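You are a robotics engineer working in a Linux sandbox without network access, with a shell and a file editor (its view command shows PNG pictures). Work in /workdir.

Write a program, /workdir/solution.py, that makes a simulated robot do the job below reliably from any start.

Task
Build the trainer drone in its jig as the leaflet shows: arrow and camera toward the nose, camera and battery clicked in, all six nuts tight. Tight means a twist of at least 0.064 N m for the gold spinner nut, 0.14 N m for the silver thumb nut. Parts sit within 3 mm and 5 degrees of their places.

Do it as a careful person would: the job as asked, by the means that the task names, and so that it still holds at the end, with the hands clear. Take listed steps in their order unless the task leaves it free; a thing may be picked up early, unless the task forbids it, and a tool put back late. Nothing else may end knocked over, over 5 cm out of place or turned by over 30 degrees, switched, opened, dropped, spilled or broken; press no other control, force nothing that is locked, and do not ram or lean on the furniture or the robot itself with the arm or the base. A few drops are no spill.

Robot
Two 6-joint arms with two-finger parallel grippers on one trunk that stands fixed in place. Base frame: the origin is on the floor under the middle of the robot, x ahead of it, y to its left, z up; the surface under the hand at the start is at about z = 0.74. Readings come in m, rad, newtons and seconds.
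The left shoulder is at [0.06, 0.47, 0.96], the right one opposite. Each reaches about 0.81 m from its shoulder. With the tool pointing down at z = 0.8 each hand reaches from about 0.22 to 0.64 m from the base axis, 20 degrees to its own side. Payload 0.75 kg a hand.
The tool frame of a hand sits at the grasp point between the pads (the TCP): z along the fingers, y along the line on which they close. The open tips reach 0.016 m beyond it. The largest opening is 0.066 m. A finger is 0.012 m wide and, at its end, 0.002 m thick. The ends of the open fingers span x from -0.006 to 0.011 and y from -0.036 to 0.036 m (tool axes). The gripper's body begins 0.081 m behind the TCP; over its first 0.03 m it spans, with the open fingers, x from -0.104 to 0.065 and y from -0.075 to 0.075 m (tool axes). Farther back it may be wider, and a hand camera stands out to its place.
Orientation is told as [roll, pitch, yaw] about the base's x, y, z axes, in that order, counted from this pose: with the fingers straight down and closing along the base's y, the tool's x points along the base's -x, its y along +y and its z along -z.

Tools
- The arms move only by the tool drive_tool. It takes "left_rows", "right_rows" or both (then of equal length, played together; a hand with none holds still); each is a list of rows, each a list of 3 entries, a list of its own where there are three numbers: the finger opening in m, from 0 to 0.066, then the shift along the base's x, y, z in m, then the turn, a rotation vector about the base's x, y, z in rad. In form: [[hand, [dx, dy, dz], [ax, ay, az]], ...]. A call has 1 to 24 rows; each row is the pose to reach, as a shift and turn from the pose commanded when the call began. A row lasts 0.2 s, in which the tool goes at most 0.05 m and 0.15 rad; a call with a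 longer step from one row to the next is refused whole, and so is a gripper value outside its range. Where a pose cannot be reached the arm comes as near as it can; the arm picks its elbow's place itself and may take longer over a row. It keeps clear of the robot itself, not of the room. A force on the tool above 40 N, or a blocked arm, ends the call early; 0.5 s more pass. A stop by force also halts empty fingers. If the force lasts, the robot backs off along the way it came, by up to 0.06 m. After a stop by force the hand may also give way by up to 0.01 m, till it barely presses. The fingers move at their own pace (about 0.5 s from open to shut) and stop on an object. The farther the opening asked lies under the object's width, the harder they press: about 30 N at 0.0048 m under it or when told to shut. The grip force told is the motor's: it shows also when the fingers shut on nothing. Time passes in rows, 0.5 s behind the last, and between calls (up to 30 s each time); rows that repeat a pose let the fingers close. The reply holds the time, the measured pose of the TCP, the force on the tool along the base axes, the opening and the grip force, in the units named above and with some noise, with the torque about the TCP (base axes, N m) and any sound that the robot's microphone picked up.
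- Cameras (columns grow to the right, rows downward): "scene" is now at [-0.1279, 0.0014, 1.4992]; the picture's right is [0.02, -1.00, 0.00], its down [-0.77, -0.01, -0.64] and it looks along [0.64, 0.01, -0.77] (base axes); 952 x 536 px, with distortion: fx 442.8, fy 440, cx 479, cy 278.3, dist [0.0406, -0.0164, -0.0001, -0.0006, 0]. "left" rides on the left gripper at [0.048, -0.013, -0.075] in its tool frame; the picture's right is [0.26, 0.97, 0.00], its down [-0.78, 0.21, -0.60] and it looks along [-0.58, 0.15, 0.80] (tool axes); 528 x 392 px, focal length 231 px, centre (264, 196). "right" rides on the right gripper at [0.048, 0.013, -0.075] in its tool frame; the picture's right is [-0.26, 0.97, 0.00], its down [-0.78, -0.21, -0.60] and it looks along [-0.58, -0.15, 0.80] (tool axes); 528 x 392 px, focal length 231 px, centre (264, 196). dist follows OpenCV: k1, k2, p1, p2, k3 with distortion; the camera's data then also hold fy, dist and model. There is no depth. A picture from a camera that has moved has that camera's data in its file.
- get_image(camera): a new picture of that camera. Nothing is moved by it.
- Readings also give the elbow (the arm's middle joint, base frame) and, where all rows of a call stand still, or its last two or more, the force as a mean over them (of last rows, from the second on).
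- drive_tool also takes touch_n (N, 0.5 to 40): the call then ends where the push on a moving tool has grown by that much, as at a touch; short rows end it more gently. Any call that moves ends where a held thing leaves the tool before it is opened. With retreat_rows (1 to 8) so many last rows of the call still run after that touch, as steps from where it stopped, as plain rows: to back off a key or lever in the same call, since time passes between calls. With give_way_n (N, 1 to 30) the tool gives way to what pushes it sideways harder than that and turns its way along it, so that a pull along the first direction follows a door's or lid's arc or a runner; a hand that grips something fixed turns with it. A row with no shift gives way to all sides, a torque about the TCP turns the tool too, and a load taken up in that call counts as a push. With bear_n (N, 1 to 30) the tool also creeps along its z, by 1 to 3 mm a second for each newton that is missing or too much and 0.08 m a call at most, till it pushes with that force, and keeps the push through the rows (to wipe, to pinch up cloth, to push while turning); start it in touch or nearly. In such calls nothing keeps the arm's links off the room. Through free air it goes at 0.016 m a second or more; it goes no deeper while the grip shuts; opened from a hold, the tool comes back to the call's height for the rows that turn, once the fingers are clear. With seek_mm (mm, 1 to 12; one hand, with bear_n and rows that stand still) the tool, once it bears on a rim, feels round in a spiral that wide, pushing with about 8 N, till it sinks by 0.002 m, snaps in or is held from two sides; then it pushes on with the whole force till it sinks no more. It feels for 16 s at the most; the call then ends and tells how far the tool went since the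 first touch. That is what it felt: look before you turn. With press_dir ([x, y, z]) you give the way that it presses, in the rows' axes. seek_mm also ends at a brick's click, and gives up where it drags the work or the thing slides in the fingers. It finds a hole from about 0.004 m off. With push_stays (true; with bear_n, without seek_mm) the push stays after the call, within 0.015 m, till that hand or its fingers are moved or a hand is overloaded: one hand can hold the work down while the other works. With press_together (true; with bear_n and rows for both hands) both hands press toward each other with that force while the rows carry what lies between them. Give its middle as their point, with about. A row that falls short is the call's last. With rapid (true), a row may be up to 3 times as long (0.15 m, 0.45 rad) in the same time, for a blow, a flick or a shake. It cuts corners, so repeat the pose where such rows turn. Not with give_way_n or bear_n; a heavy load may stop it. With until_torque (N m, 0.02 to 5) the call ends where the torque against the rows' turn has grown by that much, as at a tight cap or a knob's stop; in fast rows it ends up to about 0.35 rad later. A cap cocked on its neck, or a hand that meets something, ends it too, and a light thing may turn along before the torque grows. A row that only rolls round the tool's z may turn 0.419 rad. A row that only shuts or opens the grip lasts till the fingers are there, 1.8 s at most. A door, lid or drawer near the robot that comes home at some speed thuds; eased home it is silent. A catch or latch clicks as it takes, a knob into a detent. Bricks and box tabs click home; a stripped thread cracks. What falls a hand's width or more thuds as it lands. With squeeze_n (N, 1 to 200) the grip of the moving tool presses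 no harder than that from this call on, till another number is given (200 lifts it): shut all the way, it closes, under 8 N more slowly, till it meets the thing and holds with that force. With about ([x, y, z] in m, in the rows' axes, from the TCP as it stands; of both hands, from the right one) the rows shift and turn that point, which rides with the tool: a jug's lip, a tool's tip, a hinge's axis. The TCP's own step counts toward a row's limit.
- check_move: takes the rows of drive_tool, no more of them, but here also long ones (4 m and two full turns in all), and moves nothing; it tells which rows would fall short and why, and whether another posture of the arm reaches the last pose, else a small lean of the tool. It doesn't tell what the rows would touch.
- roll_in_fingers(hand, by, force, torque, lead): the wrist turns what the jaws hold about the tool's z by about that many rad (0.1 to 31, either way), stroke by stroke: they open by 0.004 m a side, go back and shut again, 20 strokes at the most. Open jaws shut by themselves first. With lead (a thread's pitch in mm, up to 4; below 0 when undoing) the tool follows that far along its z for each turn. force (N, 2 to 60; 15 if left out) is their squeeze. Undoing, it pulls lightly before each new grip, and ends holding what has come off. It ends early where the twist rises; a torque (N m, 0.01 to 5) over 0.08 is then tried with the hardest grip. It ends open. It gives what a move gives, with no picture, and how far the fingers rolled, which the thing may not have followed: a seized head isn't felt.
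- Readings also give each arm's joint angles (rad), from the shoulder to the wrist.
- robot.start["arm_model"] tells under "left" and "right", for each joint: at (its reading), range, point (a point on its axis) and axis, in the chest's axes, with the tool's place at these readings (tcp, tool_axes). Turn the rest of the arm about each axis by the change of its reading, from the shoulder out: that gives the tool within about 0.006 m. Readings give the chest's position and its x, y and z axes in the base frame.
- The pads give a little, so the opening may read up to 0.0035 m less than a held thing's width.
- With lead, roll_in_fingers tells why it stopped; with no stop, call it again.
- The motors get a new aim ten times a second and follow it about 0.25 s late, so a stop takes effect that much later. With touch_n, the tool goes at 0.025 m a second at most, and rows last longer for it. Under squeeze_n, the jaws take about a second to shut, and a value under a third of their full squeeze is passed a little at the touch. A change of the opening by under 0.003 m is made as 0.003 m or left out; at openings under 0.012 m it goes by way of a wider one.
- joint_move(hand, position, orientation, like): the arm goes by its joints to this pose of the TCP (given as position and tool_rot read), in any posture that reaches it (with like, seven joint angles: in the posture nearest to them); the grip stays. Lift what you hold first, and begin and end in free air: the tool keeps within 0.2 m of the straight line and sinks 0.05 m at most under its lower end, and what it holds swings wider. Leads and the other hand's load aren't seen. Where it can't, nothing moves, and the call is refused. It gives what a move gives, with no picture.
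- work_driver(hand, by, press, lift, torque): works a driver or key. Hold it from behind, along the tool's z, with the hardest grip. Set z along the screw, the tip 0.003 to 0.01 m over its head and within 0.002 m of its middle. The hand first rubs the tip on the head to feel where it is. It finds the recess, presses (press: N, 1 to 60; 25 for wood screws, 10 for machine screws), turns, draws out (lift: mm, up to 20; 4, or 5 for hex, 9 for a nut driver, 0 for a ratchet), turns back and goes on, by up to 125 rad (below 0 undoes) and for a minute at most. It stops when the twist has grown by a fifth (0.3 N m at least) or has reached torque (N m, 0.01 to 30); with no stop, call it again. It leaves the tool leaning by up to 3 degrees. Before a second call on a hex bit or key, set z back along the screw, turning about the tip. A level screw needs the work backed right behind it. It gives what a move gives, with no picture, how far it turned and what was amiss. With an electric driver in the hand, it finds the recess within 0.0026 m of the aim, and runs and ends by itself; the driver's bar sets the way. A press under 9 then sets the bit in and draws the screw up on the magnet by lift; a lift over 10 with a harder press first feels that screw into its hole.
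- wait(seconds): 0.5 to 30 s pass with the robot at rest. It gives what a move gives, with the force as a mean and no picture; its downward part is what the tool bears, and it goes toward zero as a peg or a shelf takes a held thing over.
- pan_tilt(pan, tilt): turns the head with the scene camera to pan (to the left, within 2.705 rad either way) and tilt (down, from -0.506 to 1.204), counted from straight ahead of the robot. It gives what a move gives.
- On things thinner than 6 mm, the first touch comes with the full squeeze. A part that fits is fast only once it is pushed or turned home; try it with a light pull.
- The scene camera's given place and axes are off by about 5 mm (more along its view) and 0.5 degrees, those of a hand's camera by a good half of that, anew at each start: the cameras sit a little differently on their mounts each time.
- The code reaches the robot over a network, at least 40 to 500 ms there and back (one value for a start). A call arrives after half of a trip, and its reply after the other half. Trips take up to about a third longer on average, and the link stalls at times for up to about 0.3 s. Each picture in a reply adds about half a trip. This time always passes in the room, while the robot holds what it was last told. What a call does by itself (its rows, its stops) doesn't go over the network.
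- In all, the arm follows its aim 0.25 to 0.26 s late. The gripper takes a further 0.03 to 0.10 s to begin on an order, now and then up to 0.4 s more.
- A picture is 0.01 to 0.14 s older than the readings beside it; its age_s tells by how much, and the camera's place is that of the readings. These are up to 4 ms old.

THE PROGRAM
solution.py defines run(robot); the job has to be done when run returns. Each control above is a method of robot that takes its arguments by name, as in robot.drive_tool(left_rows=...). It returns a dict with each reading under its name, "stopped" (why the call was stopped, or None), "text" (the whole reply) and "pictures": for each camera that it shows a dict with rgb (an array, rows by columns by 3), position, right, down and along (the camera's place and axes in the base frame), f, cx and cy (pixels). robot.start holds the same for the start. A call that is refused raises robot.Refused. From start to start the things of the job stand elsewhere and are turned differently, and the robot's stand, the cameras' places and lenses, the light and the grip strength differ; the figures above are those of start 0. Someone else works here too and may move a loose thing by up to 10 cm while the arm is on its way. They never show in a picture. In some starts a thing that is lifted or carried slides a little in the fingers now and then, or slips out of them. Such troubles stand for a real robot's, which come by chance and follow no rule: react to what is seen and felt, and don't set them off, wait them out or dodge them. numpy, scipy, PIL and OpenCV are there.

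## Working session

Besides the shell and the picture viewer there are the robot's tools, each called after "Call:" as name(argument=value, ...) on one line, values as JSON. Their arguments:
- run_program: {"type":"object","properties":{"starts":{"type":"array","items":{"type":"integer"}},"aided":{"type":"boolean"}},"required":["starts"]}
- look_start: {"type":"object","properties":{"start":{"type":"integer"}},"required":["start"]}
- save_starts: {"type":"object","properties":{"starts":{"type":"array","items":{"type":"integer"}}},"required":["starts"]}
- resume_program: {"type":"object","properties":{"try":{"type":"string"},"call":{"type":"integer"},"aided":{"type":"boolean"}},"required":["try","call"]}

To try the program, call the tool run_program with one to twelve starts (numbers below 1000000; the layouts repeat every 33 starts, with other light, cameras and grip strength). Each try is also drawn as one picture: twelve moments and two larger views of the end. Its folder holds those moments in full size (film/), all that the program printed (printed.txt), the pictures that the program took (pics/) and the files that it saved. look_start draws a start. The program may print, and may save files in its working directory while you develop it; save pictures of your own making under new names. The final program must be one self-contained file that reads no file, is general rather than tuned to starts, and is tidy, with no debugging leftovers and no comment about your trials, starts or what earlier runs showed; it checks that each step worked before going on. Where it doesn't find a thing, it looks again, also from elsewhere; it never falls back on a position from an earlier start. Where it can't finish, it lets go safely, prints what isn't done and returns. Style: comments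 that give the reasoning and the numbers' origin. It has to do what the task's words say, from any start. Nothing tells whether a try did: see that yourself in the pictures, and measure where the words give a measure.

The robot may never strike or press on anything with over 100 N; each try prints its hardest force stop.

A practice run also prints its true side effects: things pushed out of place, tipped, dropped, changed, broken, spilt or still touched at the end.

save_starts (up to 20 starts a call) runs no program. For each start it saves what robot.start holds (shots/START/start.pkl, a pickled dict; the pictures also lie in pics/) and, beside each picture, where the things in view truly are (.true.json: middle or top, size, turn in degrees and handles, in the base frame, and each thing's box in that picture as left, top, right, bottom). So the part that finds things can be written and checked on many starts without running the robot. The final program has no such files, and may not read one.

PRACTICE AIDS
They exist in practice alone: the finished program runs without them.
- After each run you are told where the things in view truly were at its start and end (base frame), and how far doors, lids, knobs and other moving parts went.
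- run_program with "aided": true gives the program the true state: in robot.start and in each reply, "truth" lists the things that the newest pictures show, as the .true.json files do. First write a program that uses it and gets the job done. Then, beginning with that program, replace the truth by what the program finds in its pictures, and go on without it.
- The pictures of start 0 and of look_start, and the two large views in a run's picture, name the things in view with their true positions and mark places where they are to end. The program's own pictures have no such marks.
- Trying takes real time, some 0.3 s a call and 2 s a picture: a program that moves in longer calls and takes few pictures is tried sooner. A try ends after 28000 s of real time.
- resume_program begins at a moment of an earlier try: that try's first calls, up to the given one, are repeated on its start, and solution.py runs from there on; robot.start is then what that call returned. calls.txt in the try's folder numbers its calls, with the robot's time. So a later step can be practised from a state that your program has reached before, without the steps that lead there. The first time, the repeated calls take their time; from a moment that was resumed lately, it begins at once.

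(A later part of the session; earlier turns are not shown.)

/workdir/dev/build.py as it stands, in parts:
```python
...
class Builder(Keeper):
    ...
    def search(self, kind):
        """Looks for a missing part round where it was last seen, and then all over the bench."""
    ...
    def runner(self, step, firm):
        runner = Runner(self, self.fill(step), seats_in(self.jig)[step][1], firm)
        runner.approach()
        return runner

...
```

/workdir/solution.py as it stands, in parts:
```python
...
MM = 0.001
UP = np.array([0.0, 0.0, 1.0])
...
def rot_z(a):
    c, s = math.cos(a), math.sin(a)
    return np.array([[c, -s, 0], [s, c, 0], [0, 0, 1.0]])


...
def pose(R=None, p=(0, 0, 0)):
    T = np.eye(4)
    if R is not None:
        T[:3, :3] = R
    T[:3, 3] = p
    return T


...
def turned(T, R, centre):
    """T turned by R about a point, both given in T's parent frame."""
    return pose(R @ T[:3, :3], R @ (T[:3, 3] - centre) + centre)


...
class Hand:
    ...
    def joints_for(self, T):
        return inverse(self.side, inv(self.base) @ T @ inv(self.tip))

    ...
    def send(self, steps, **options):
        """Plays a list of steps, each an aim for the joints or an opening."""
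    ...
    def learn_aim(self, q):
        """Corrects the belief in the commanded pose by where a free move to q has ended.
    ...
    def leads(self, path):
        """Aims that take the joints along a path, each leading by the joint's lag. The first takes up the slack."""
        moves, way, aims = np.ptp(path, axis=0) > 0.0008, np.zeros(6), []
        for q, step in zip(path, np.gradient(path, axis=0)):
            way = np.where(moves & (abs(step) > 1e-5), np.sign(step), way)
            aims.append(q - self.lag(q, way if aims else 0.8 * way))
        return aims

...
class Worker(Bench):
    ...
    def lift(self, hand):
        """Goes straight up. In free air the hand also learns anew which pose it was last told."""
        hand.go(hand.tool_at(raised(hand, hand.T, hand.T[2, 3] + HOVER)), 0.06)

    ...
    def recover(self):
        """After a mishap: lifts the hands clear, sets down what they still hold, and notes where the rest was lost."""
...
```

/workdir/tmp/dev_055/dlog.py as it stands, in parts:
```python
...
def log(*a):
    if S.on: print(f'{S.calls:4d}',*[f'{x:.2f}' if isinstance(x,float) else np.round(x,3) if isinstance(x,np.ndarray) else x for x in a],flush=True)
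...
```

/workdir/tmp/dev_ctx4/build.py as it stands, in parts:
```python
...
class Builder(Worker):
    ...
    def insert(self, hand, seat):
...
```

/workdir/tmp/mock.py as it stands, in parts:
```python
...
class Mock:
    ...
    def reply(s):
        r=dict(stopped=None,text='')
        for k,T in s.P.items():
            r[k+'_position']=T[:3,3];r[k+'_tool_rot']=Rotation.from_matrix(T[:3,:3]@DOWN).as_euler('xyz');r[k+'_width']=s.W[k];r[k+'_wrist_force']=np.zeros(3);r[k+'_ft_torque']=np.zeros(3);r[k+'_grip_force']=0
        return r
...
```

```bash
cd /workdir; cat tmp/e60.py tmp/e61.py; echo ----; grep -n -i "stroke\|torq\|crack\|roll" runs/038_start0/out.txt | cut -c1-170 | head -100; ls runs/054_start159; tail -3 runs/051_start145/truth.txt | cut -c1-1500
```

```text
from ed import *
# --- 1 engagement
cut('fitter.py','    def locate(self, shot, host, site, error):','    def sight(self','''    def locate(self, shot, host, site, error):
        """The same for one part of the frame, which has some play in it, or for a propeller, which may have spun."""
        error = self.locate_frame([shot], site, error)
        others = [(part.kind.shape, error @ part.T) for part in self.fixtures[:1] + self.built if part is not host]
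        if host.kind in PROPS:
            H, match, length = max((fit([shot], host.kind.shape, error @ host.T @ pose(rot_z(yaw)), others,
                                        [2.5 * MM, 2.5 * MM, 0.2 * MM, 0.002, 0.002, 0.1], (8, 5, 3, 2), 200)
                                    for yaw in np.radians(np.arange(-60, 60, 10))), key=lambda found: found[1])
            log('hub', show(inv(error @ host.T) @ H), match, length)  #D
            note('sight', shot, [(shot.hand.load.kind.shape, shot.tool @ shot.hand.load.T), (host.kind.shape, H)], others + [(shot.fingers, shot.tool)])  #D
            return shifted(error, (H - error @ host.T)[:3, 3] * (match > 0.4))
        sd = [0.4 * MM, 0.4 * MM, 0.1 * MM, 0.001, 0.001, 0.008 if host.kind in ARMS else 0.004]
        H, match, length = fit([shot], host.kind.shape, error @ host.T, others, sd, (3, 2), pivot=host.kind.mates.mean(0))
        log('host', show(inv(error @ host.T) @ H), match, length)  #D
        load = shot.hand.load  #D
        note('sight', shot, ([(load.kind.shape, shot.tool @ load.T)] if load else []) + [(host.kind.shape, H)], others + [(shot.fingers, shot.tool)])  #D
        return H @ inv(host.T)

''')
cut('fitter.py','    def engage(self, hand, seat):','    def insert(self','''    def engage(self, hand, seat):
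        """Pecks with the load until it goes onto its pins or between its walls. Returns the seat as the hand sees it.

        Each peck is aimed some 9 mm past the first touch, so that the soft arm presses with a few newtons if blocked.
        """
        load, search, error, level = hand.load, Search(), np.eye(4), -np.inf
        kind, host = load.kind, self.host(load.kind, seat)
        if kind is SPINNER:
            # The motor is hidden by then, but the blades point to its shaft.
            host = self.propeller_on(host)

        def tool(height, aside=0):
            return shifted(error @ seat, height * UP + aside) @ inv(load.T)

        def offset():
            return apply(hand.T @ load.T, kind.mates) - apply(error @ seat, kind.mates)

        def peck(aside, depth):
            """Gets over a spot, with the joints' slack taken up downward, and goes down. Returns where that began."""
            above, near = tool(kind.entry + 0.007, aside), tool(kind.entry + 0.004, aside)
            hand.follow(np.vstack([hand.line(above, 0.04), hand.line(near, 0.03, above)]))
            start = offset().mean(0)
            hand.go(tool(max(kind.entry - depth, -0.003), aside), 0.03, free=False)
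            log('peck', aside[:2] * 1e3, (start * 1e3).round(1), offset().ravel().round(4) * 1e3, (apply(hand.T, PAD)[2] - level) * 1e3)  #D
            return start

        def low():
            return offset()[:, 2].max() < kind.inside or apply(hand.T, PAD)[2] < level

        self.travel(hand, tool(kind.entry + 0.015))
        error = self.sight(hand, host, error)
        self.easiest(hand, [(seat, 0)])
        hand.go(tool(kind.entry + 0.004), 0.05)
        error = self.sight(hand, host, error)
        if not kind.fold:
            # A nut sinks by only a few millimetres, and once it is on, lifting it lifts the drone. So the height of the
            # stud's end is first felt with the nut's rim, sideways of the direction in which the soft arm slides.
            peck(4.2 * MM * unit(np.cross(UP, seat[:3, 3] - SHOULDER[hand.side])), 0.005)
            level = apply(hand.T, PAD)[2] - 0.6 * kind.entry
            error = self.sight(hand, host, error)
            log('probed', offset().ravel().round(4) * 1e3)  #D
            if low() and norm(offset()[0, :2]) < 1.7 * MM:
                return error @ seat
        for attempt in range(24):
            start = peck(search.aim(), 0.009)
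            if low() or attempt % 4 == 3:
                error = self.sight(hand, host, error)
                log('seen', attempt, offset().ravel().round(4) * 1e3)  #D
                # A nut also gets that low by sliding off the side of its stud, and is then 7 mm or more aside.
                if low() and (kind.fold or norm(offset()[0, :2]) < 4 * MM):
                    return error @ seat
            search.rule_out(start, offset().mean(0))
        raise Trouble(f'the {kind.name} does not go in')

''')
sub('fitter.py','''    def rule_out(self, aim, end):
        """A blocked tip slides from about its aim to where it ends, and the hole was not on that way."""
        for place, share in ((aim, 0.55), ((aim + end) / 2, 0.45), (end, 0.55)):''','''    def rule_out(self, start, end):
        """A blocked tip slides from about where it started to where it ends, and the hole was not on that way."""
        for place, share in ((start, 0.55), ((start + end) / 2, 0.45), (end, 0.55)):''')
sub('fitter.py','''    def seat_on_host(self, kind, seat):''','''    def propeller_on(self, arm):
        return next((part for part in self.built if part.kind in PROPS and self.host(part.kind, part.T) is arm), None)

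    def seat_on_host(self, kind, seat):''')
sub('fitter.py','''        arm.T = turned(arm.T, rot_z(math.atan2(*(point - pins)[1::-1]) - yaw_of(arm.T)), pins)''','''        arm.T = turned(arm.T, rot_z(math.atan2(*(point - pins)[1::-1]) - yaw_of(arm.T)), pins)
        propeller = self.propeller_on(arm)
        if propeller:
            propeller.T = pose(propeller.T[:3, :3], apply(arm.T, np.array([MOTOR_X, 0, MOTOR]) * MM))''')
# --- 2 seat_frame
cut('build.py','    def seat_frame(self):','    def do(self','''    def press_frame(self):
        """The frame lies loose in the jig and may have ridden up on a tab, so the shut fingers press it down at its middle.

        Returns by how much its top then stands too high.
        """
        top = max(self.built, key=lambda part: part.middle[2] - norm((part.middle - self.jig[:3, 3])[:2]))
        point = apply(top.T, (0, 0, top.kind.shape.high[2] if top.kind is BATTERY else PLATE * MM))
        hand = self.nearest(point)
        hand.opening = 0.0
        tools = np.array([pose(R, point + 8 * MM * UP - R @ PAD) for lean in np.arange(0, 1, 0.1) for R in [tool_turn(bearing(hand, point), lean)]])
        tool = tools[np.argmin(strain(hand, tools) + tools[:, 2, 2])]
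        self.travel(hand, shifted(tool, 0.02 * UP))
        hand.go(tool, 0.04, free=False)
        hand.bear(12)
        high = hand_at([hand.T], 0.0)[0, :, 2].min() - point[2]
        log('frame raised', high * 1e3)  #D
        hand.bear(1)
        self.lift(hand)
        return high

    def finish(self):
        # The hand's height is true to 2 mm, and the jig's tabs are 6 mm high.
        if self.press_frame() > 3.5 * MM:
            raise Trouble('the frame does not lie flat in the jig')

''')
sub('build.py','''                if attempt and any(part.kind is TRAY for part in self.built) and action != self.seat_frame:
                    self.seat_frame()
''','''                if attempt and self.jolted and any(part.kind is TRAY for part in self.built):
                    self.jolted = False
                    self.press_frame()
''')
sub('build.py','self.persist(self.seat_frame)','self.persist(self.finish)')
# --- 3 tighten
sub('build.py','''            if self.height(step) > NEARLY_DOWN:
                raise Trouble(f'the {nut.kind.name} is not down on its seat')
''','''            # A nut that looks high is worked on for as long as that lowers it.
            if NEARLY_DOWN < self.height(step) < nut.stood - MM:
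                nut.stood = self.height(step)
                raise Trouble(f'the {nut.kind.name} is not down on its seat')
''')
from ed import *
cut('build.py','    def persist(self, action','    def build(self','''    def persist(self, action, *arguments):
        """Tries something until it works, clearing up after each mishap."""
        jolted = False
        for _ in range(14):
            try:
                self.recover()
                if jolted:
                    self.press_frame()
                return action(*arguments)
            except Exception as trouble:
                # Besides a Trouble this may be a call that the robot refuses, or a fit that has no picture to go by.
                log('TROUBLE', trouble, '' if isinstance(trouble, Trouble) else __import__('traceback').format_exc())  #D
                mark(self, 'trouble')  #D
                why = trouble
                jolted = not jolted and any(part.kind is TRAY for part in self.built) and any(
                    clearance(hand, Room([part.body for part in self.built]), [hand.q]) < 0 for hand in self.hands)
        raise Trouble(why)

''')
sub('bench.py','''    """A thing at pose T. Once built in, it has the number of its step. to_go: how far down a nut is yet to be turned."""

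    inspected, step, to_go, tightenings, draws = False, None, 4 * MM, 0, 0
''','''    """A thing at pose T. Once built in, it has the number of its step.

    Of a nut: to_go is how far down it is yet to be turned, and stood how high it last looked when it was thought tight.
    """

    inspected, step, to_go, stood, tightenings, draws = False, None, 4 * MM, np.inf, 0, 0
''')
# --- 4 relay
cut('plan.py','        for _ in range(count):','    return places','''        # Ten spots, or more of them where each allows only a few turns of the part.
        enough = len(places) + 100
        for count in range(30):
            i = worth.argmax()
            if np.isinf(worth[i]) or count >= 10 and len(places) > enough:
                break
            places += [(shifted(T, (*spots[i], 0)), risk[i] + 0.3 * ~ok) for T, ok in zip(lying[free[i]], roomy[i][free[i]])]
            worth[norm(spots - spots[i]) < 0.055] = -np.inf
''')
sub('plan.py','def resting_places(kind, room, jig, turns, count=10):','def resting_places(kind, room, jig, turns):')
cut('plan.py','def by_relay(','def next_move(','''def by_relay(hands, part, seats, room, later, jig, penalty):
    """The best first carry of a way that sets the part down, where the later room is free, and takes it up anew.

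    The way may have up to three stops: to turn a part over, or to change hands. The crowding at a stop is slow to work
    out, so that is done only once the stop is on what then seems the best way.
    """
    kind, grips = part.kind, grips_of(part.kind)

    def costs(room, T, exact=False):
        """A table by hand and grip."""
        cost = np.array([ease(hand, kind, T, exact) for hand in hands], np.float32)
        k = np.flatnonzero(np.isfinite(cost).any(0))
        cost[:, k] += crowding(room, T @ grips.T[k], grips.width[k]) if room else 0
        return cost

    take, give = costs(room, part.T) + penalty, np.min([costs(room, seat, True) for seat in seats], 0)
    fallen = all((part.T[2, :3] * R[2]).sum() < 0.7 for R in kind.rests) and kind.fold
    places = resting_places(kind, later, jig, kind.rests + kind.falls * bool(fallen))
    here, tight = np.array([costs(None, T) for T, _ in places]), np.array([cost for _, cost in places])
    worked_out = set()
    while places:
        # finishes[n] is what it costs to finish from each grip with n more stops at the most.
        finishes, onwards = [give], []
        for _ in range(3):
            onwards.append((here + finishes[-1]).min((1, 2)) + tight)
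            finishes.append(np.minimum(give, (here + (onwards[-1] + STOP)[:, None, None]).min(0)))
        totals = (here + take).min((1, 2)) + onwards[2]
        way = [totals.argmin()]
        if np.isinf(totals[way[0]]):
            break
        for n in (2, 1):
            hand, grip = np.unravel_index((here[way[-1]] + finishes[n]).argmin(), give.shape)
            if finishes[n][hand, grip] < give[hand, grip]:
                way.append((here[:, hand, grip] + onwards[n - 1]).argmin())
        if worked_out.issuperset(way):
            hand, grip = np.unravel_index((here[way[0]] + take).argmin(), give.shape)
            return Move(totals[way[0]], hands[hand], grip, places[way[0]][0], False)
        for k in set(way) - worked_out:
            here[k] = costs(later, places[k][0])
        worked_out.update(way)
    return Move(np.inf, None, None, None, False)


''')
# --- 5
sub('parts.py',"holds=round_about(0, 6.5, 13.8))","holds=round_about(0, 6.5, 13.8) + across(2, 0, 0, 9.9, 19.8, ROUGH))")
----
45: 953 stroke left 88.00 lean -44.00
50: 961   stroke 10 [ 0.  -1.3 -1.1] [-0.9 -0.4 -2. ] 13.40 7.70 tz -0.05
51: 963   stroke 10 [-0.5  0.4 -0.3] [-0.3 -0.2 -1. ] 13.40 8.40 tz 0.09
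52: 965   stroke 10 [-0.7  0.7 -0.2] [-0.2 -0.  -2.8] 13.40 8.80 tz 0.10
53: 967   stroke 10 [ 0.   0.2 -0.2] [ 0.4  0.8 -0.8] 12.60 7.50 tz 0.09
54: 969   stroke 10 [ 0.6 -0.5 -0.6] [ 0.3  0.1 -1.9] 12.60 8.90 tz 0.09
55: 971   stroke 10 [-0.1 -0.3  1. ] [-0.1  0.  -3.2] 12.60 9.60 tz -0.01
56: 973   stroke 10 [ 0.6  0.2 -0.3] [-0.4  0.2 -0.8] 12.90 8.70 tz 0.01
57: 975   stroke 10 [-0.1 -0.7 -0.6] [-0.8  1.  -3.3] 12.60 9.70 tz -0.11
58: 977   stroke 10 [-0.3  0.1 -0.4] [ 0.2 -0.2 -2.6] 12.60 8.50 tz 0.01
60: 982   stroke 10 [-0.4  0.6 -0.6] [ 0.2  0.3 -1.6] 12.90 8.50 tz 0.12
61: 984   stroke 10 [ 0.4 -0.1  0.6] [-2.1 -0.6 -4.4] 12.90 7.60 tz 0.07
62: 986   stroke 10 [0.2 0.1 0.5] [-1.5 -0.2 -3.1] 12.90 8.40 tz -0.04
63: 988   stroke 10 [ 0.5  0.1 -0.2] [-1.4 -0.3 -4.2] 12.90 8.30 tz 0.05
64: 990   stroke 10 [-0.1 -0.5 -0.4] [-0.7 -0.8 -1.5] 12.90 8.00 tz 0.05
65: 992   stroke 10 [-0.2  0.1 -0.1] [-1.6  0.5 -2.8] 12.90 7.80 tz -0.04
66: 994   stroke 10 [-0.1  0.1  0.5] [-0.9  0.  -2.7] 12.90 8.30 tz -0.03
68: 999   stroke 10 [ 0.5 -0.6 -0.7] [-0.9 -0.8 -1.4] 13.20 8.20 tz 0.12
69:1001   stroke 10 [ 0.1  0.6 -0.8] [-1.6 -0.4 -2.2] 13.20 8.20 tz 0.13
70:1003   stroke 10 [-0.3 -0.1  0.1] [-1.4 -0.9 -1.9] 12.90 7.50 tz 0.00
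71:1005   stroke 10 [-0.9  0.1  0.3] [-1.2 -1.2 -1.7] 12.90 8.20 tz 0.08
73:1010   stroke 17 [-0.  -0.4  0. ] [-0.8 -0.7 -1.6] 12.60 17.80 tz 0.09
74:1012   stroke 17 [-0.   0.1 -0.2] [-0.8 -0.9 -1.4] 12.60 17.60 tz -0.01
75:1014   stroke 17 [-0.  -0.3 -0.3] [-0.6 -1.1 -1.1] 12.60 17.80 tz 0.01
76:1016   stroke 17 [ 0.1 -0.1 -0.6] [-1.7 -0.  -2.4] 12.60 17.70 tz 0.00
77:1018   stroke 17 [-0.5  0.8 -0.2] [-0.1 -0.7 -1. ] 13.20 17.30 tz 0.20
80:1023   stroke 17 [-0.2  0.5  1. ] [ 0.2 -1.3  0.2] 13.20 17.70 tz 0.17
81:1025   stroke 17 [0.3 0.7 0.4] [ 0.2 -0.4 -0.5] 13.20 16.90 tz 0.11
82:1027   stroke 17 [-1.   0.2  0.7] [ 0.8 -0.7  0. ] 13.20 18.40 tz 0.22
83:1029   stroke 17 [-0.1 -0.4  0.6] [ 1.1 -0.9 -0.4] 13.20 16.80 tz 0.11
84:1031   stroke 17 [ 0.3 -0.4 -0.9] [ 0.6  0.7 -0.9] 12.90 16.80 tz 0.19
87:1036   stroke 17 [-1.   1.4  0.2] [-0.  -1.2 -0.4] 13.20 17.90 tz 0.17
88:1038   stroke 17 [-0.2  0.3 -0.6] [-0.3 -0.2 -1.2] 13.20 17.50 tz 0.24
89:1040   stroke 17 [0.  0.3 0.6] [-0.  -0.2 -1. ] 13.20 17.20 tz 0.20
90:1042   stroke 17 [-0.3  0.6  0.3] [-0.1 -0.4 -1.4] 13.20 17.50 tz 0.16
91:1044   stroke 17 [-0.5  0.7  0.1] [ 0.  -0.5 -1.1] 13.20 17.00 tz 0.23
96:1053 stroke left 88.00 lean -44.00
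106:1071 stroke left 88.00 lean -44.00
113:1085 stroke left 88.00 lean -44.00
162:1145 stroke right 128.00 lean -32.00
215:1203 stroke right 128.00 lean -32.00
220:1211   stroke 10 [ 0.7 -1.5 -1.1] [-1.1  0.3 -0.8] 13.40 8.30 tz -0.00
221:1213   stroke 10 [-0.8 -1.7 -0.7] [-0.7  0.8 -0.8] 12.90 8.80 tz 0.08
222:1215   stroke 10 [-0.6 -0.4 -1.4] [-0.6  0.1 -1. ] 12.90 9.10 tz 0.02
223:1217   stroke 10 [-0.3 -0.2 -0.6] [ 0.5  0.7 -0.4] 13.40 8.60 tz 0.02
224:1219   stroke 10 [ 0.1 -1.2 -0.3] [-0.7  1.1  0.5] 13.40 8.80 tz -0.01
225:1221   stroke 10 [-0.2 -0.   0.1] [0.1 0.3 0.4] 13.40 8.50 tz 0.02
227:1226   stroke 10 [-0.6 -0.3  0.2] [-0.   0.4  0.4] 13.20 8.10 tz 0.08
228:1228   stroke 10 [-0.4 -1.   0.9] [-0.1  1.8  0.5] 12.90 8.10 tz 0.13
229:1230   stroke 10 [-0.9  0.2 -0. ] [0.2 1.1 0.3] 12.90 8.70 tz 0.05
230:1232   stroke 10 [-0.2 -0.3 -0.4] [-0.2  0.7 -0.3] 13.40 7.70 tz 0.02
231:1234   stroke 10 [-0.1 -0.4  0.5] [-0.   0.8  0.1] 13.40 8.40 tz 0.07
232:1236   stroke 10 [-0.9 -0.  -0.6] [ 0.2  0.4 -0. ] 13.40 8.50 tz 0.04
234:1241   stroke 17 [ 0.3 -0.2 -0.3] [-0.2  1.1 -0.4] 12.60 16.20 tz 0.02
235:1243   stroke 17 [ 0.4 -0.4 -0.6] [0.4 1.2 0. ] 12.60 17.50 tz 0.02
236:1245   stroke 17 [-0.   1.  -0.2] [-0.   0.   0.1] 12.60 17.40 tz 0.05
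239:1250   stroke 17 [-0.2 -0.2  0.6] [0.6 0.5 0.9] 12.90 16.40 tz 0.04
240:1252   stroke 17 [ 0.3  0.7 -0.1] [0.4 0.1 0.1] 12.90 16.80 tz 0.11
241:1254   stroke 17 [-0.8 -0.4  0.8] [ 1.  -0.1  0.4] 13.20 17.10 tz 0.08
244:1259   stroke 17 [ 0.1 -0.5 -0.9] [ 1.6 -2.1 -0.2] 13.20 17.30 tz 0.11
245:1261   stroke 17 [-0.5  0.3 -0.4] [ 2.1 -3.6  0.4] 13.20 18.00 tz 0.16
246:1263   stroke 17 [-0.   0.7  0.1] [ 1.1 -1.7 -0. ] 13.20 17.80 tz 0.11
279:1298 stroke left 124.00 lean -4.00
287:1310   stroke 10 [-2.1  1.9 -1.3] [ 0.6 -0.1 -2.3] 12.60 9.30 tz 0.09
291:1316   stroke 10 [-0.1 -0.2 -0.2] [-1.   0.5 -0.8] 13.40 7.50 tz 0.08
292:1318   stroke 10 [ 0.1 -1.1 -0.6] [-0.4  0.7 -2.7] 13.40 8.40 tz 0.04
293:1320   stroke 10 [-0.3  0.3 -1.9] [-0.5  0.9 -2.7] 12.60 9.50 tz 0.07
294:1322   stroke 10 [ 0.7  0.2 -1.7] [-0.5  0.8 -2. ] 13.20 8.60 tz 0.07
295:1324   stroke 10 [-0.2 -1.2 -1.3] [-1.3  0.8 -1.8] 13.40 8.40 tz 0.08
297:1329   stroke 10 [-0.3 -0.4 -0.7] [-0.2  0.5 -1.3] 12.90 9.10 tz -0.01
301:1334   stroke 10 [ 0.5 -0.4 -0.4] [-1.1  0.3  0.3] 12.90 8.30 tz 0.12
302:1336   stroke 10 [ 0.1 -0.4 -0.6] [-0.3  0.2 -0.9] 13.40 8.50 tz 0.08
303:1338   stroke 10 [ 0.1  0.1 -1. ] [-0.5  0.4 -2.3] 13.40 8.80 tz 0.03
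304:1340   stroke 10 [-0.6  1.  -1.7] [ 0.4  0.7 -2.6] 12.60 9.20 tz 0.08
306:1345   stroke 17 [ 0.3 -0.8 -0.7] [-0.6  0.4 -1.1] 12.90 17.00 tz 0.07
307:1347   stroke 17 [0.8 0.  0.7] [0.1 0.1 0.1] 13.20 17.80 tz 0.05
308:1349   stroke 17 [ 0.5 -0.4  0.2] [-0.3  0.  -0.2] 12.90 17.30 tz 0.06
309:1351   stroke 17 [-0.5 -0.1  0.4] [ 0.3 -0.2 -0.2] 12.60 14.80 tz 0.06
312:1356   stroke 17 [0.1 1.6 0.1] [ 0.2  0.5 -1.2] 12.90 17.10 tz 0.09
313:1358   stroke 17 [-0.2  1.3 -1.6] [-0.7  0.6 -2. ] 13.20 15.30 tz 0.07
314:1360   stroke 17 [-1.   0.  -1.4] [ 0.5  0.6 -2. ] 12.90 17.00 tz 0.10
315:1362   stroke 17 [-0.6  0.3  0.2] [-0.3  0.9  0.1] 12.90 15.70 tz 0.06
322:1377 stroke left 124.00 lean -4.00
330:1391   stroke 17 [-0.8  0.3 -1.2] [-0.6  1.3 -1.2] 12.90 15.60 tz 0.08
331:1393   stroke 17 [-0.3 -0.2 -0.7] [-0.3  1.3 -1.3] 12.90 16.40 tz 0.07
335:1399   stroke 17 [-0.1  0.   1.4] [ 0.   1.3 -0.1] 12.90 15.60 tz 0.06
336:1401   stroke 17 [ 0.7  0.3 -0.9] [-0.5  1.7 -1.4] 12.90 16.50 tz 0.07
341:1408   stroke 19 [ 0.3 -0.9 -0.3] [ 0.   1.2 -0. ] 12.90 18.30 tz 0.13
342:1410   stroke 19 [0.9 0.  1.4] [-0.2  1.4  0.9] 12.90 18.20 tz 0.10
343:1412   stroke 19 [ 0.3  1.  -2.1] [-0.2  1.6 -1.3] 12.90 18.30 tz 0.03
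344:1414   stroke 19 [ 0.7 -0.1  1.4] [-0.3  1.6  0.5] 12.90 18.60 tz 0.05
347:1419   stroke 21 [ 0.  -0.9  1.1] [-0.5  1.   0.7] 12.90 17.50 tz 0.09
348:1421   stroke 21 [-0.9  0.6 -1.6] [ 0.3  1.  -0.9] 12.90 19.00 tz 0.12
352:1427   stroke 21 [ 1.2 -0.1  2.7] [-0.6  1.2 -0.4] 12.90 18.70 tz 0.04
353:1429   stroke 21 [-0.4  0.6 -2.4] [-0.4  1.3 -2.3] 12.90 18.40 tz 0.06
358:1438 stroke right 112.00 lean -32.00
365:1458 stroke right 120.00 lean -32.00
372:1478 stroke right 112.00 lean -32.00
379:1498 stroke right 112.00 lean -32.00
413:1537 stroke right 128.00 lean 0.00
calls.txt
film
film.png
marks
notes
out.txt
pics
printed.txt
replies.txt
solution.py
truth.txt
2003 bottom plate [0.493, -0.051, 0.791] z[0.764, 0.818] y-90.0 t0; red motor arm [0.452, 0.002, 0.787] z[0.767, 0.808] y135.0 t0; red motor arm [0.452, -0.103, 0.787] z[0.767, 0.808] y-136.0 t0; grey motor arm [0.558, 0.002, 0.787] z[0.767, 0.808] y45.0 t0; grey motor arm [0.559, -0.103, 0.787] z[0.767, 0.808] y-44.0 t0; clamp plate [0.505, -0.051, 0.787] z[0.772, 0.803] y90.0 t0; autopilot board [0.505, -0.051, 0.783] z[0.775, 0.792] y-90.0 t0; battery plate [0.506, -0.051, 0.808] z[0.803, 0.813] y90.0 t0; white propeller [0.412, 0.05, 0.796] z[0.792, 0.799] y116.0 t0; blue propeller [0.43, -0.13, 0.796] z[0.792, 0.799] y25.0 t0; white propeller [0.603, -0.125, 0.796] z[0.792, 0.799] y56.0 t0; blue propeller [0.606, 0.03, 0.796] z[0.792, 0.799] y-31.0 t0; yellow camera [0.427, -0.051, 0.781] z[0.767, 0.794] y-90.0 t0; silver thumb nut [0.453, -0.051, 0.812] z[0.806, 0.819] y-122.0 t0; silver thumb nut [0.557, -0.05, 0.812] z[0.806, 0.819] y96.0 t0; trainer battery [0.506, -0.051, 0.822] z[0.806, 0.838] y-90.0 t0
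2004 bottom plate [0.493, -0.051, 0.791] z[0.764, 0.818] y-90.0 t0; red motor arm [0.452, 0.002, 0.787] z[0.767, 0.808] y135.0 t0; red motor arm [0.452, -0.103, 0.787] z[0.767, 0.808] y-136.0 t0; grey motor arm [0.558, 0.002, 0.787] z[0.767, 0.808] y45.0 t0; grey motor arm [0.559, -0.103, 0.787] z[0.767, 0.808] y-44.0 t0; clamp plate [0.505, -0.051, 0.787] z[0.772, 0.803] y90.0 t0; autopilot board [0.505, -0.051, 0.783] z[0.775, 0.792] y-90.0 t0; battery plate [0.506, -0.051, 0.808] z[0.803, 0.813] y90.0 t0; white propeller [0.412, 0.05, 0.796] z[0.792, 0.799] y116.0 t0; blue propeller [0.43, -0.13, 0.796] z[0.792, 0.799] y25.0 t0; white propeller [0.603, -0.125, 0.796] z[0.792, 0.799] y56.0 t0; blue propeller [0.606, 0.03, 0.796] z[0.792, 0.799] y-31.0 t0; yellow camera [0.427, -0.051, 0.781] z[0.767, 0.794] y-90.0 t0; silver thumb nut [0.453, -0.051, 0.812] z[0.806, 0.819] y-122.0 t0; silver thumb nut [0.557, -0.05, 0.812] z[0.806, 0.819] y96.0 t0; trainer battery [0.506, -0.051, 0.822] z[0.806, 0.838] y-90.0 t0
2005 bottom plate [0.493, -0.051, 0.791] z[0.764, 0.818] y-90.0 t0; red motor arm [0.452, 0.002, 0.787] z[0.767, 0.808] y135.0 t0; red motor arm [0.452, -0.103, 0.787] z[0.767, 0.808] y-136.0 t0; grey motor arm [0.558, 0.002, 0.787] z[0.767, 0.808] y45.0 t0; grey motor arm [0.559, -0.103, 0.787] z[0.767, 0.808] y-44.0 t0; clamp plate [0.505, -0.051, 0.787] z[0.772, 0.803] y90.0 t0; autopilot board [0.505, -0.051, 0.783] z[0.775, 0.792] y-90.0 t0; battery plate [0.506, -0.051, 0.808] z[0.803, 0.813] y90.0 t0; white propeller [0.412, 0.05, 0.796] z[0.792, 0.799] y116.0 t0; blue propeller [0.43, -0.13, 0.796] z[0.792, 0.799] y25.0 t0; white propeller [0.603, -0.125, 0.796] z[0.792, 0.799] y56.0 t0; blue propeller [0.606, 0.03, 0.796] z[0.792, 0.799] y-31.0 t0; yellow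 camera [0.427, -0.051, 0.781] z[0.767, 0.794] y-90.0 t0; silver thumb nut [0.453, -0.051, 0.812] z[0.806, 0.819] y-122.0 t0; silver thumb nut [0.557, -0.05, 0.812] z[0.806, 0.819] y96.0 t0; trainer battery [0.506, -0.051, 0.822] z[0.806, 0.838] y-90.0 t0
```

```bash
cd /workdir; cat > tmp/g1.py <<'E'
import re,glob,sys
for d in sorted(glob.glob('runs/054_start*')):
    L=open(d+'/out.txt').read().split('\n');step=None;out=[];head=''
    for l in L:
        m=re.search(r'MARK step .* step (\d+)',l)
        if m: step=int(m[1])
        m=re.search(r'stroke (left|right) ([\d.]+) lean (\S+) firm',l)
        if m: head=f'{m[1][0]}{float(m[2]):.0f}/{float(m[3]):.0f}'
        m=re.search(r'FEEL \[(.*)\]',l)
        if m: out.append(f'{step}:{head}:'+','.join(str(round(float(x)*100)) for x in m[1].split()))
    print(d[-3:],[l for l in L if 'END' in l][0][:5],' | '.join(o for o in out if int(o.split(':')[0])>13)[:420])
E
python tmp/g1.py; grep -n "MARK" runs/054_start159/out.txt | tail -8
```

```text
157 2442  16:l48/-28:15,2,-1,-1,6,-17 | 16:l48/-28:-10,3,-4,-4,11,-20 | 16:l48/-28:0,-2,-17,5,10,-8 | 17:r48/-32:-20,4,-2,-11,11,2 | 17:r48/-32:0,27,7,-12,-9,-6 | 18:l48/0:2,7,10,-1,6,12 | 19:r48/0:13,1,9,16,2,5
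158 2345  16:l48/-16:-2,12,10,-3,3,4 | 17:r48/-16:1,11,-6,6,1,-2 | 17:r48/-16:0,-1,-5,-2,2,-5 | 17:r48/-16:-1,0,-3,3,-1,-1 | 18:l48/0:4,-1,9,0,-2,8 | 19:r48/0:22,14,14,18,2,10
159 2668  16:l48/-44:-16,3,-29,29,14,-6 | 17:r48/-16:4,0,-8,-14,1,-6 | 17:r48/-16:-6,-10,-1,5,-6,2 | 17:r48/-16:-13,-12,-9,3,-3,-7 | 18:r48/-8:-4,0,-1,-7,-1,0 | 18:r48/-8:-5,-3,7,-2,8,-1 | 19:r48/0:7,-6,11,11,-6,16
160 2536  16:l48/-40:1,15,31,22,3,28 | 17:r48/-40:-11,1,22,-9,-10,4 | 17:r48/-40:8,2,-6,-18,0,7 | 17:r48/-40:-18,-6,15,-22,4,6 | 17:r48/-40:19,-7,-2,-13,-3,25 | 18:l48/0:11,21,11,5,10,16 | 19:r48/0:15,-5,6,17,0,4
161 2689  16:l48/-36:0,-10,20,6,-4,-11 | 16:l48/-36:-11,-3,-5,-7,-7,-11 | 16:l48/-36:-13,10,-5,13,-2,-9 | 17:r48/-20:-7,-6,0,9,-1,0 | 17:r48/-20:2,-1,-2,-5,0,-5 | 17:r48/-20:-6,-6,12,2,-3,4 | 18:l48/0:-1,8,8,3,4,6 | 19:r48/0:4,7,11,0,3,14
162 1834  
163 2911  16:r48/-32:18,0,-9,9,-3,-8 | 17:r48/-8:-4,9,5,0,2,9
164 2580  16:l48/-48:-3,11,-10,-23,-7,-16 | 16:l48/-48:-25,-9,-6,26,-12,-22 | 16:l48/-48:8,-16,6,-2,-17,8 | 17:r48/-16:-1,8,-7,-4,-1,1 | 17:r48/-16:7,2,-1,-3,0,-11 | 17:r48/-16:-2,3,6,18,-1,-3 | 18:r48/-8:3,2,1,-2,0,3 | 18:r48/-8:1,7,5,8,3,1 | 19:r48/0:8,18,9,9,0,14
165 2253  16:l48/-36:13,0,-6,11,-4,-14 | 17:r48/-20:-5,-11,7,-12,-8,0 | 17:r48/-20:-8,-10,2,1,0,0 | 17:r48/-20:-15,-4,-8,-10,-8,8 | 18:l48/0:8,1,1,11,4,-8 | 19:r48/0:17,12,3,11,26,14
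166 2121  16:l48/0:9,10,16,-5,12,11 | 17:l48/-32:-8,-5,-3,1,2,-5 | 17:l48/-32:1,0,-17,1,13,8 | 18:l48/0:2,10,7,23,11,5 | 19:l48/0:5,7,9,7,14,4
167 2563  16:l48/-44:27,14,-4,-15,9,-5 | 17:r48/-16:1,-3,-4,10,-5,-5 | 17:r48/-16:9,-4,-8,6,-6,-15 | 17:r48/-16:14,-7,-14,13,-6,1 | 18:r48/-8:9,7,-4,4,7,-6 | 19:r48/0:5,5,15,-2,6,13
168 2150  16:l48/-28:7,-5,9,-12,5,2 | 17:r48/-32:15,3,-11,9,-2,-11 | 18:l48/0:8,9,6,-1,7,-2 | 19:r48/0:16,3,0,16,3,-1
1363:1875 MARK engaged clock 4956 cpu 317 wall 3549 step 17
1481:2104 MARK step clock 5768 cpu 327 wall 4409 step 18
1495:2121 MARK held clock 5809 cpu 333 wall 4430 step 18
1511:2138 MARK held clock 5848 cpu 335 wall 4450 step 18
1532:2149 MARK engaged clock 5871 cpu 337 wall 4472 step 18
1620:2297 MARK step clock 6422 cpu 344 wall 5029 step 19
1634:2315 MARK held clock 6463 cpu 346 wall 5049 step 19
1655:2327 MARK engaged clock 6488 cpu 348 wall 5070 step 19
```

```bash
cd /workdir; grep -n "MARK" runs/054_start161/out.txt | tail -5; cat > dev/x10.py <<'E'
from build import *
import dlog,pickle
REC=[]
def at(r,a,dz=0): return pose(None,r.centre+dz*UP)@turned(r.first,rot_z(-a),r.seat[:3,3])
def goto(r,a0,a1):
    h=r.hand;n=int(abs(a1-a0)/0.12)+3
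    tools=np.array([at(r,a,4*MM*math.sin(math.pi*k/(n-1))**0.5 if 0<k<n-1 else 0) for k,a in enumerate(np.linspace(a0,a1,n))])
    path=h.joints_for(tools);aims=h.leads(path)
    h.send([aims[0],r.width+0.009,*aims[1:],aims[-1],aims[-1]]);h.learn_aim(path[-1])
def steps(r,a0,a1,squeeze,tag,inc=3):
    h=r.hand;n=int(round(abs(a1-a0)/math.radians(inc)))+1
    path=h.joints_for(np.array([at(r,a,-0.7*MM*bool(squeeze)) for a in np.linspace(a0,a1,n)]));aims=h.leads(path)
    rows=[]
    try:
        if squeeze: h.send([0.0,aims[0]],squeeze_n=squeeze)
        else: h.send([r.width+0.009,aims[0]])
        for aim,q in zip(aims,path):
            h.send([aim])
            tq=np.array(h.reply[h.side+'_ft_torque']);f=np.array(h.reply[h.side+'_wrist_force'])
            rows.append(dict(tw=r.twist,tq=tq,f=f,T=h.T,dq=h.q-q,w=h.width,g=h.reply[h.side+'_grip_force']))
    except Stopped as e: log('stopped',e)
    if not squeeze and rows: h.learn_aim(path[-1])
    REC.append((tag,squeeze,rows));pickle.dump(REC,open('rec.pkl','wb'))
    log(f'{tag:10s} {squeeze:3d}',' '.join(f"{x['tw']*100:3.0f}" for x in rows),'| w',' '.join(f"{x['w']*1e4:.0f}" for x in rows[::3]))
def test(b,step):
    r=b.runner(step,True);S=r.sweep;log('NUT',step,r.nut.kind.name,r.hand.side,math.degrees(S))
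    steps(r,0,S,0,'free cw');steps(r,S,0,0,'free ccw')
    for k in range(3):
        goto(r,0,S);steps(r,S,0,30,'undo')
    goto(r,0,S/2);goto(r,S/2,0)
    for k in range(6):
        steps(r,0,S,r.squeeze,'do');goto(r,S,0)
    b.lift(r.hand)
def go(b):
    for step in (18,17,16):
        try: test(b,step)
        except Trouble as e: log('TROUBLE',e);b.recover()
    raise dlog.Done
E
python - <<'E'
import re
L=[l for l in open('/workdir/runs/054_start161/out.txt') if 'MARK step' in l and l.strip().endswith('step 19')]
c=int(L[0].split()[0]);print(c)
open('/workdir/solution.py','w').write(f"""import sys; sys.path.insert(0, '/workdir/dev')
import x3,x10
def run(robot): x3.run(robot, resume='054_start161/marks/{c}.pkl', then=x10.go)
""")
E
cat solution.py; sed -n 1,3p runs/054_start161/calls.txt | cut -c1-200; wc -l runs/054_start161/calls.txt; cd dev; python -c "import x10, x3"
```

```text
1548:2212 MARK held clock 5700 cpu 290 wall 4167 step 18
1569:2222 MARK engaged clock 5717 cpu 292 wall 4187 step 18
1653:2352 MARK step clock 6136 cpu 299 wall 4556 step 19
1667:2368 MARK held clock 6167 cpu 301 wall 4571 step 19
1688:2381 MARK engaged clock 6198 cpu 303 wall 4595 step 19
2352
import sys; sys.path.insert(0, '/workdir/dev')
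import x3,x10
def run(robot): x3.run(robot, resume='054_start161/marks/2352.pkl', then=x10.go)
1 1.6 s drive_tool
2 3.2 s drive_tool
3 5.9 s drive_tool
2689 runs/054_start161/calls.txt
```

Call:
resume_program(try="054_start161", call=2352)

```text
start 161: the program ran to its end; ended at 6816 s after 654 calls; force stops 0; side effects: none; picture: runs/058_start161/film.png
truly, at the start (base frame, m): bottom plate middle [0.604, -0.265, 0.777], turned 81.0 degrees; red motor arm middle [0.353, -0.204, 0.76], turned -23.0 degrees; red motor arm middle [0.392, -0.331, 0.76], turned -89.0 degrees; grey motor arm middle [0.608, -0.547, 0.76], turned 13.0 degrees; grey motor arm middle [0.391, -0.486, 0.76], turned -132.0 degrees; clamp plate middle [0.619, -0.367, 0.763], turned -97.0 degrees; autopilot board middle [0.461, -0.225, 0.748], turned -64.0 degrees; battery plate middle [0.553, -0.469, 0.755], turned -84.0 degrees; white propeller middle [0.454, 0.327, 0.764], turned 0.0 degrees; blue propeller middle [0.586, 0.329, 0.764], turned 0.0 degrees; white propeller middle [0.448, 0.164, 0.747], turned 27.0 degrees; blue propeller middle [0.586, 0.193, 0.764], turned 0.0 degrees; yellow camera middle [0.641, -0.086, 0.751], turned 35.0 degrees; silver thumb nut middle [0.645, 0.092, 0.746], turned -31.0 degrees; silver thumb nut middle [0.349, 0.226, 0.746], turned 61.0 degrees; trainer battery middle [0.358, -0.063, 0.756], turned -168.0 degrees
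truly, at the end (base frame, m): bottom plate middle [0.493, -0.05, 0.791], turned -90.0 degrees; red motor arm middle [0.452, 0.003, 0.787], turned 134.0 degrees; red motor arm middle [0.451, -0.102, 0.787], turned -136.0 degrees; grey motor arm middle [0.556, -0.104, 0.787], turned -47.0 degrees; grey motor arm middle [0.559, 0.001, 0.787], turned 42.0 degrees; clamp plate middle [0.504, -0.05, 0.787], turned -90.0 degrees; battery plate middle [0.505, -0.05, 0.808], turned 90.0 degrees; white propeller middle [0.417, 0.023, 0.796], turned -89.0 degrees; blue propeller middle [0.404, -0.144, 0.796], turned -153.0 degrees; white propeller middle [0.589, -0.155, 0.796], turned -86.0 degrees; blue propeller middle [0.602, 0.047, 0.796], turned 59.0 degrees; yellow camera middle [0.426, -0.05, 0.781], turned -90.0 degrees; silver thumb nut middle [0.557, -0.05, 0.812], turned -166.0 degrees; silver thumb nut middle [0.453, -0.05, 0.812], turned -102.0 degrees; trainer battery middle [0.505, -0.05, 0.822], turned 90.0 degrees; gold spinner nut middle [0.411, 0.434, 0.747], turned 34.0 degrees
```

```bash
cd /workdir; cp tmp/sol_055.py solution.py; cut -c1-190 runs/058_start161/out.txt; ls runs | tail -4
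```

```text
2352 stroke left 48.00 lean 0.00 firm pad 6.50
2354 frame [0.8 0.6 0.7 | 0.2 0.1 0.0]
2354    match 0.39 0.70
2354 nut 0.00 -> [0.5 0.7 0.3] 
2358 frame [1.2 0.3 0.4 | 0.4 -0.1 0.1]
2358    match 0.37 0.67
2358 nut 0.34 -> [0.3 0.9 0.1] 
2358 NUT 18 spinner nut left 48.00
2376 free cw      0  -2   2   3   3  -0  -1  -0   8   5   4   2   4  -0  -0   3  -0   3 | w 238 238 238 238 238 238
2394 free ccw     0  -0   2  -6  -2  -5  -6  -3  -4   1  -6  -6  -2  -3  -2   0   1  -2 | w 238 238 238 238 238 238
2413 undo        30 -11 -21 -13 -16 -10 -13 -11 -13 -13  -3  -2 -11  -7 -10  -3  -7  -4 | w 126 126 124 124 122 122
2432 undo        30 -10  -6  -8  -6  -2  -6  -8  -6  -9   0  -6  -2  -2  -7 -11  -3  -6 | w 124 124 124 124 124 124
2451 undo        30   2  -7  -4  -9  -9  -8  -8 -12  -9   2  -8  -3  -3  -8  -5  -3  -8 | w 124 124 124 124 124 124
2471 do          19  11   6   4   1   2   4   4   4   9   2   3   5   4   9   1   7   2 | w 126 126 126 126 126 124
2490 do          19   8   3   5   1   5   6  10   8   7  11   4   3   4   3   3   8   7 | w 124 124 124 124 124 124
2509 do          19   5   5   9   5   8   8   7   6   6   4   4   7   5   4   8  10  18 | w 126 128 126 126 126 126
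2528 do          19   7  10  13  16  13   6  10  13  10   6   3   6   4   3   4   4  11 | w 126 128 131 131 130 124
2547 do          19  -5  10  14  11  15  16  15   9   6   7   6   9   7   1   2   8   9 | w 126 128 130 131 130 128
2566 do          19   5   3  16  12  16  18   5  16  16   6   9   7   8   4   1   7   6 | w 126 128 130 131 131 128
2568 stroke right 48.00 lean -20.00 firm pad 8.03
2573 frame [-0.1 -0.0 0.1 | -0.6 0.2 -0.4]
2573    match 0.62 0.71
2573 nut 0.00 -> [-2.2 -2.7  0.1] 
2577 frame [-0.3 -0.2 0.2 | -0.5 -0.0 -0.2]
2577    match 0.62 0.71
2577 nut 0.09 -> [-2.5 -2.3  0.3] 
2577 NUT 17 spinner nut right 48.00
2595 free cw      0   7  -3  -1  -5  -6  -4  -3  -3  -8  -4  -3  -7  -2  -5  -1  -2  -5 | w 238 238 238 238 238 238
2613 free ccw     0  -0   3   3   6   5   2   6   4  -4   4  -1   4   6   6   3   1   3 | w 238 238 238 238 238 238
2632 undo        30   8  -8  -4  -5   5   4  -3   6  -6  -9 -10 -11 -12  -6  -7  -3  -4 | w 130 130 126 124 124 124
2651 undo        30   2  -1  -2   2   1  -0   2   3   6   4   5   5   1  -0   4   3   3 | w 124 124 124 124 124 124
2670 undo        30   7   3   4   1   3   7   3   0   2   1   5   2   3   6   1   4   3 | w 124 124 124 124 124 124
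2690 do          19  -5  -2  -3  -0   2   1  -1  -2  -1  -5  -2  -6   2  -4  -1  -2  -3 | w 126 126 126 126 126 126
2709 do          19  -6  -3  -2  -5   1  -1  -4  -4   0  -2   1  -5  -3  -6  -3   0   3 | w 126 126 126 126 126 126
2728 do          19   0   2  15   4   3   6   6   8  10   3   9   7  -0   5   1  -1  -2 | w 126 126 126 130 131 131
2747 do          19  -4   9  -2  -4  -5   4   5   4   8   6   6   9   8   3  -1  -1   2 | w 131 128 126 130 131 131
2766 do          19  -3   1   2  -1  -1   1   7  12   7  10  12   8   7   4   2   1   2 | w 131 130 126 130 131 131
2785 do          19  -9   2  -2   1  -4  -8   5  10  11   8   5   8   4   5   3   2   2 | w 131 130 126 128 131 131
2787 stroke left 48.00 lean -36.00 firm pad 8.87
2792 frame [0.1 -1.0 1.4 | -0.1 -0.0 -0.1]
2792    match 0.51 0.64
2792 nut 0.00 -> [ 3.6 -3.6 -0. ] 
2796 frame [0.2 -1.0 1.5 | -0.2 -0.3 -0.0]
2796    match 0.52 0.62
2796 nut -0.03 -> [ 3.1 -3.2  0.2] 
2796 NUT 16 spinner nut left 48.00
2814 free cw      0  -6  -5  -1  -4  -1  -7  -0  -4  -3  -6   1  -5  -8  -2  -9 -10  -6 | w 236 236 236 236 236 236
2832 free ccw     0  -2   1   7   2   4   0   2  -0   6   4   6   3   8   8   3   7   8 | w 236 236 236 236 236 236
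2851 undo        30  14   3   4   3   7   5  -6  -6  -6  -8 -13   1  -7  -7   0   4  -7 | w 128 126 124 124 124 124
2870 undo        30  -2   3   4   3   1   5   6   1   2   4   1  -1   8   4  13  -2   7 | w 124 124 124 124 124 124
2889 undo        30   6   2   3   9   0   2  -4   1   6   2   4  -6   5  -2   3   3  -2 | w 124 124 124 124 124 124
2909 do          19  -5  -6  -5  -7   4  -7  -9  -1   0  -5  -2 -11  -6  -1  -8   3  -5 | w 126 126 126 126 126 126
2928 do          19  -9  -4  -3  -5   1  -2  -3  -0  -9  -6  -1  -5 -11   1  -2  -8  -1 | w 126 126 126 126 126 126
2947 do          19 -10   0 -10   5  -2   3   5   9   3   7   5   3   5   4  -1   1   3 | w 124 126 126 126 130 131
2966 do          19  -9  -5   2  -3  -4  -2  -2  -5  -1   5   3   2   1   3   1   5   5 | w 131 130 126 126 130 131
2985 do          19  -8   1   4   4   0  -4  -4  -4  -1   3   5   3   3   0  -1   1   2 | w 131 131 128 128 130 131
3004 do          19  -2   2  -2  -3  -4  -9  -5  -5  -1   4   3   1   2   5   2   6  11 | w 130 131 128 126 130 131
3006 END rss 118 cpu 7.87 clock 6816.30 wall 671.15
055_start178
055_start179
055_start180
058_start161
```

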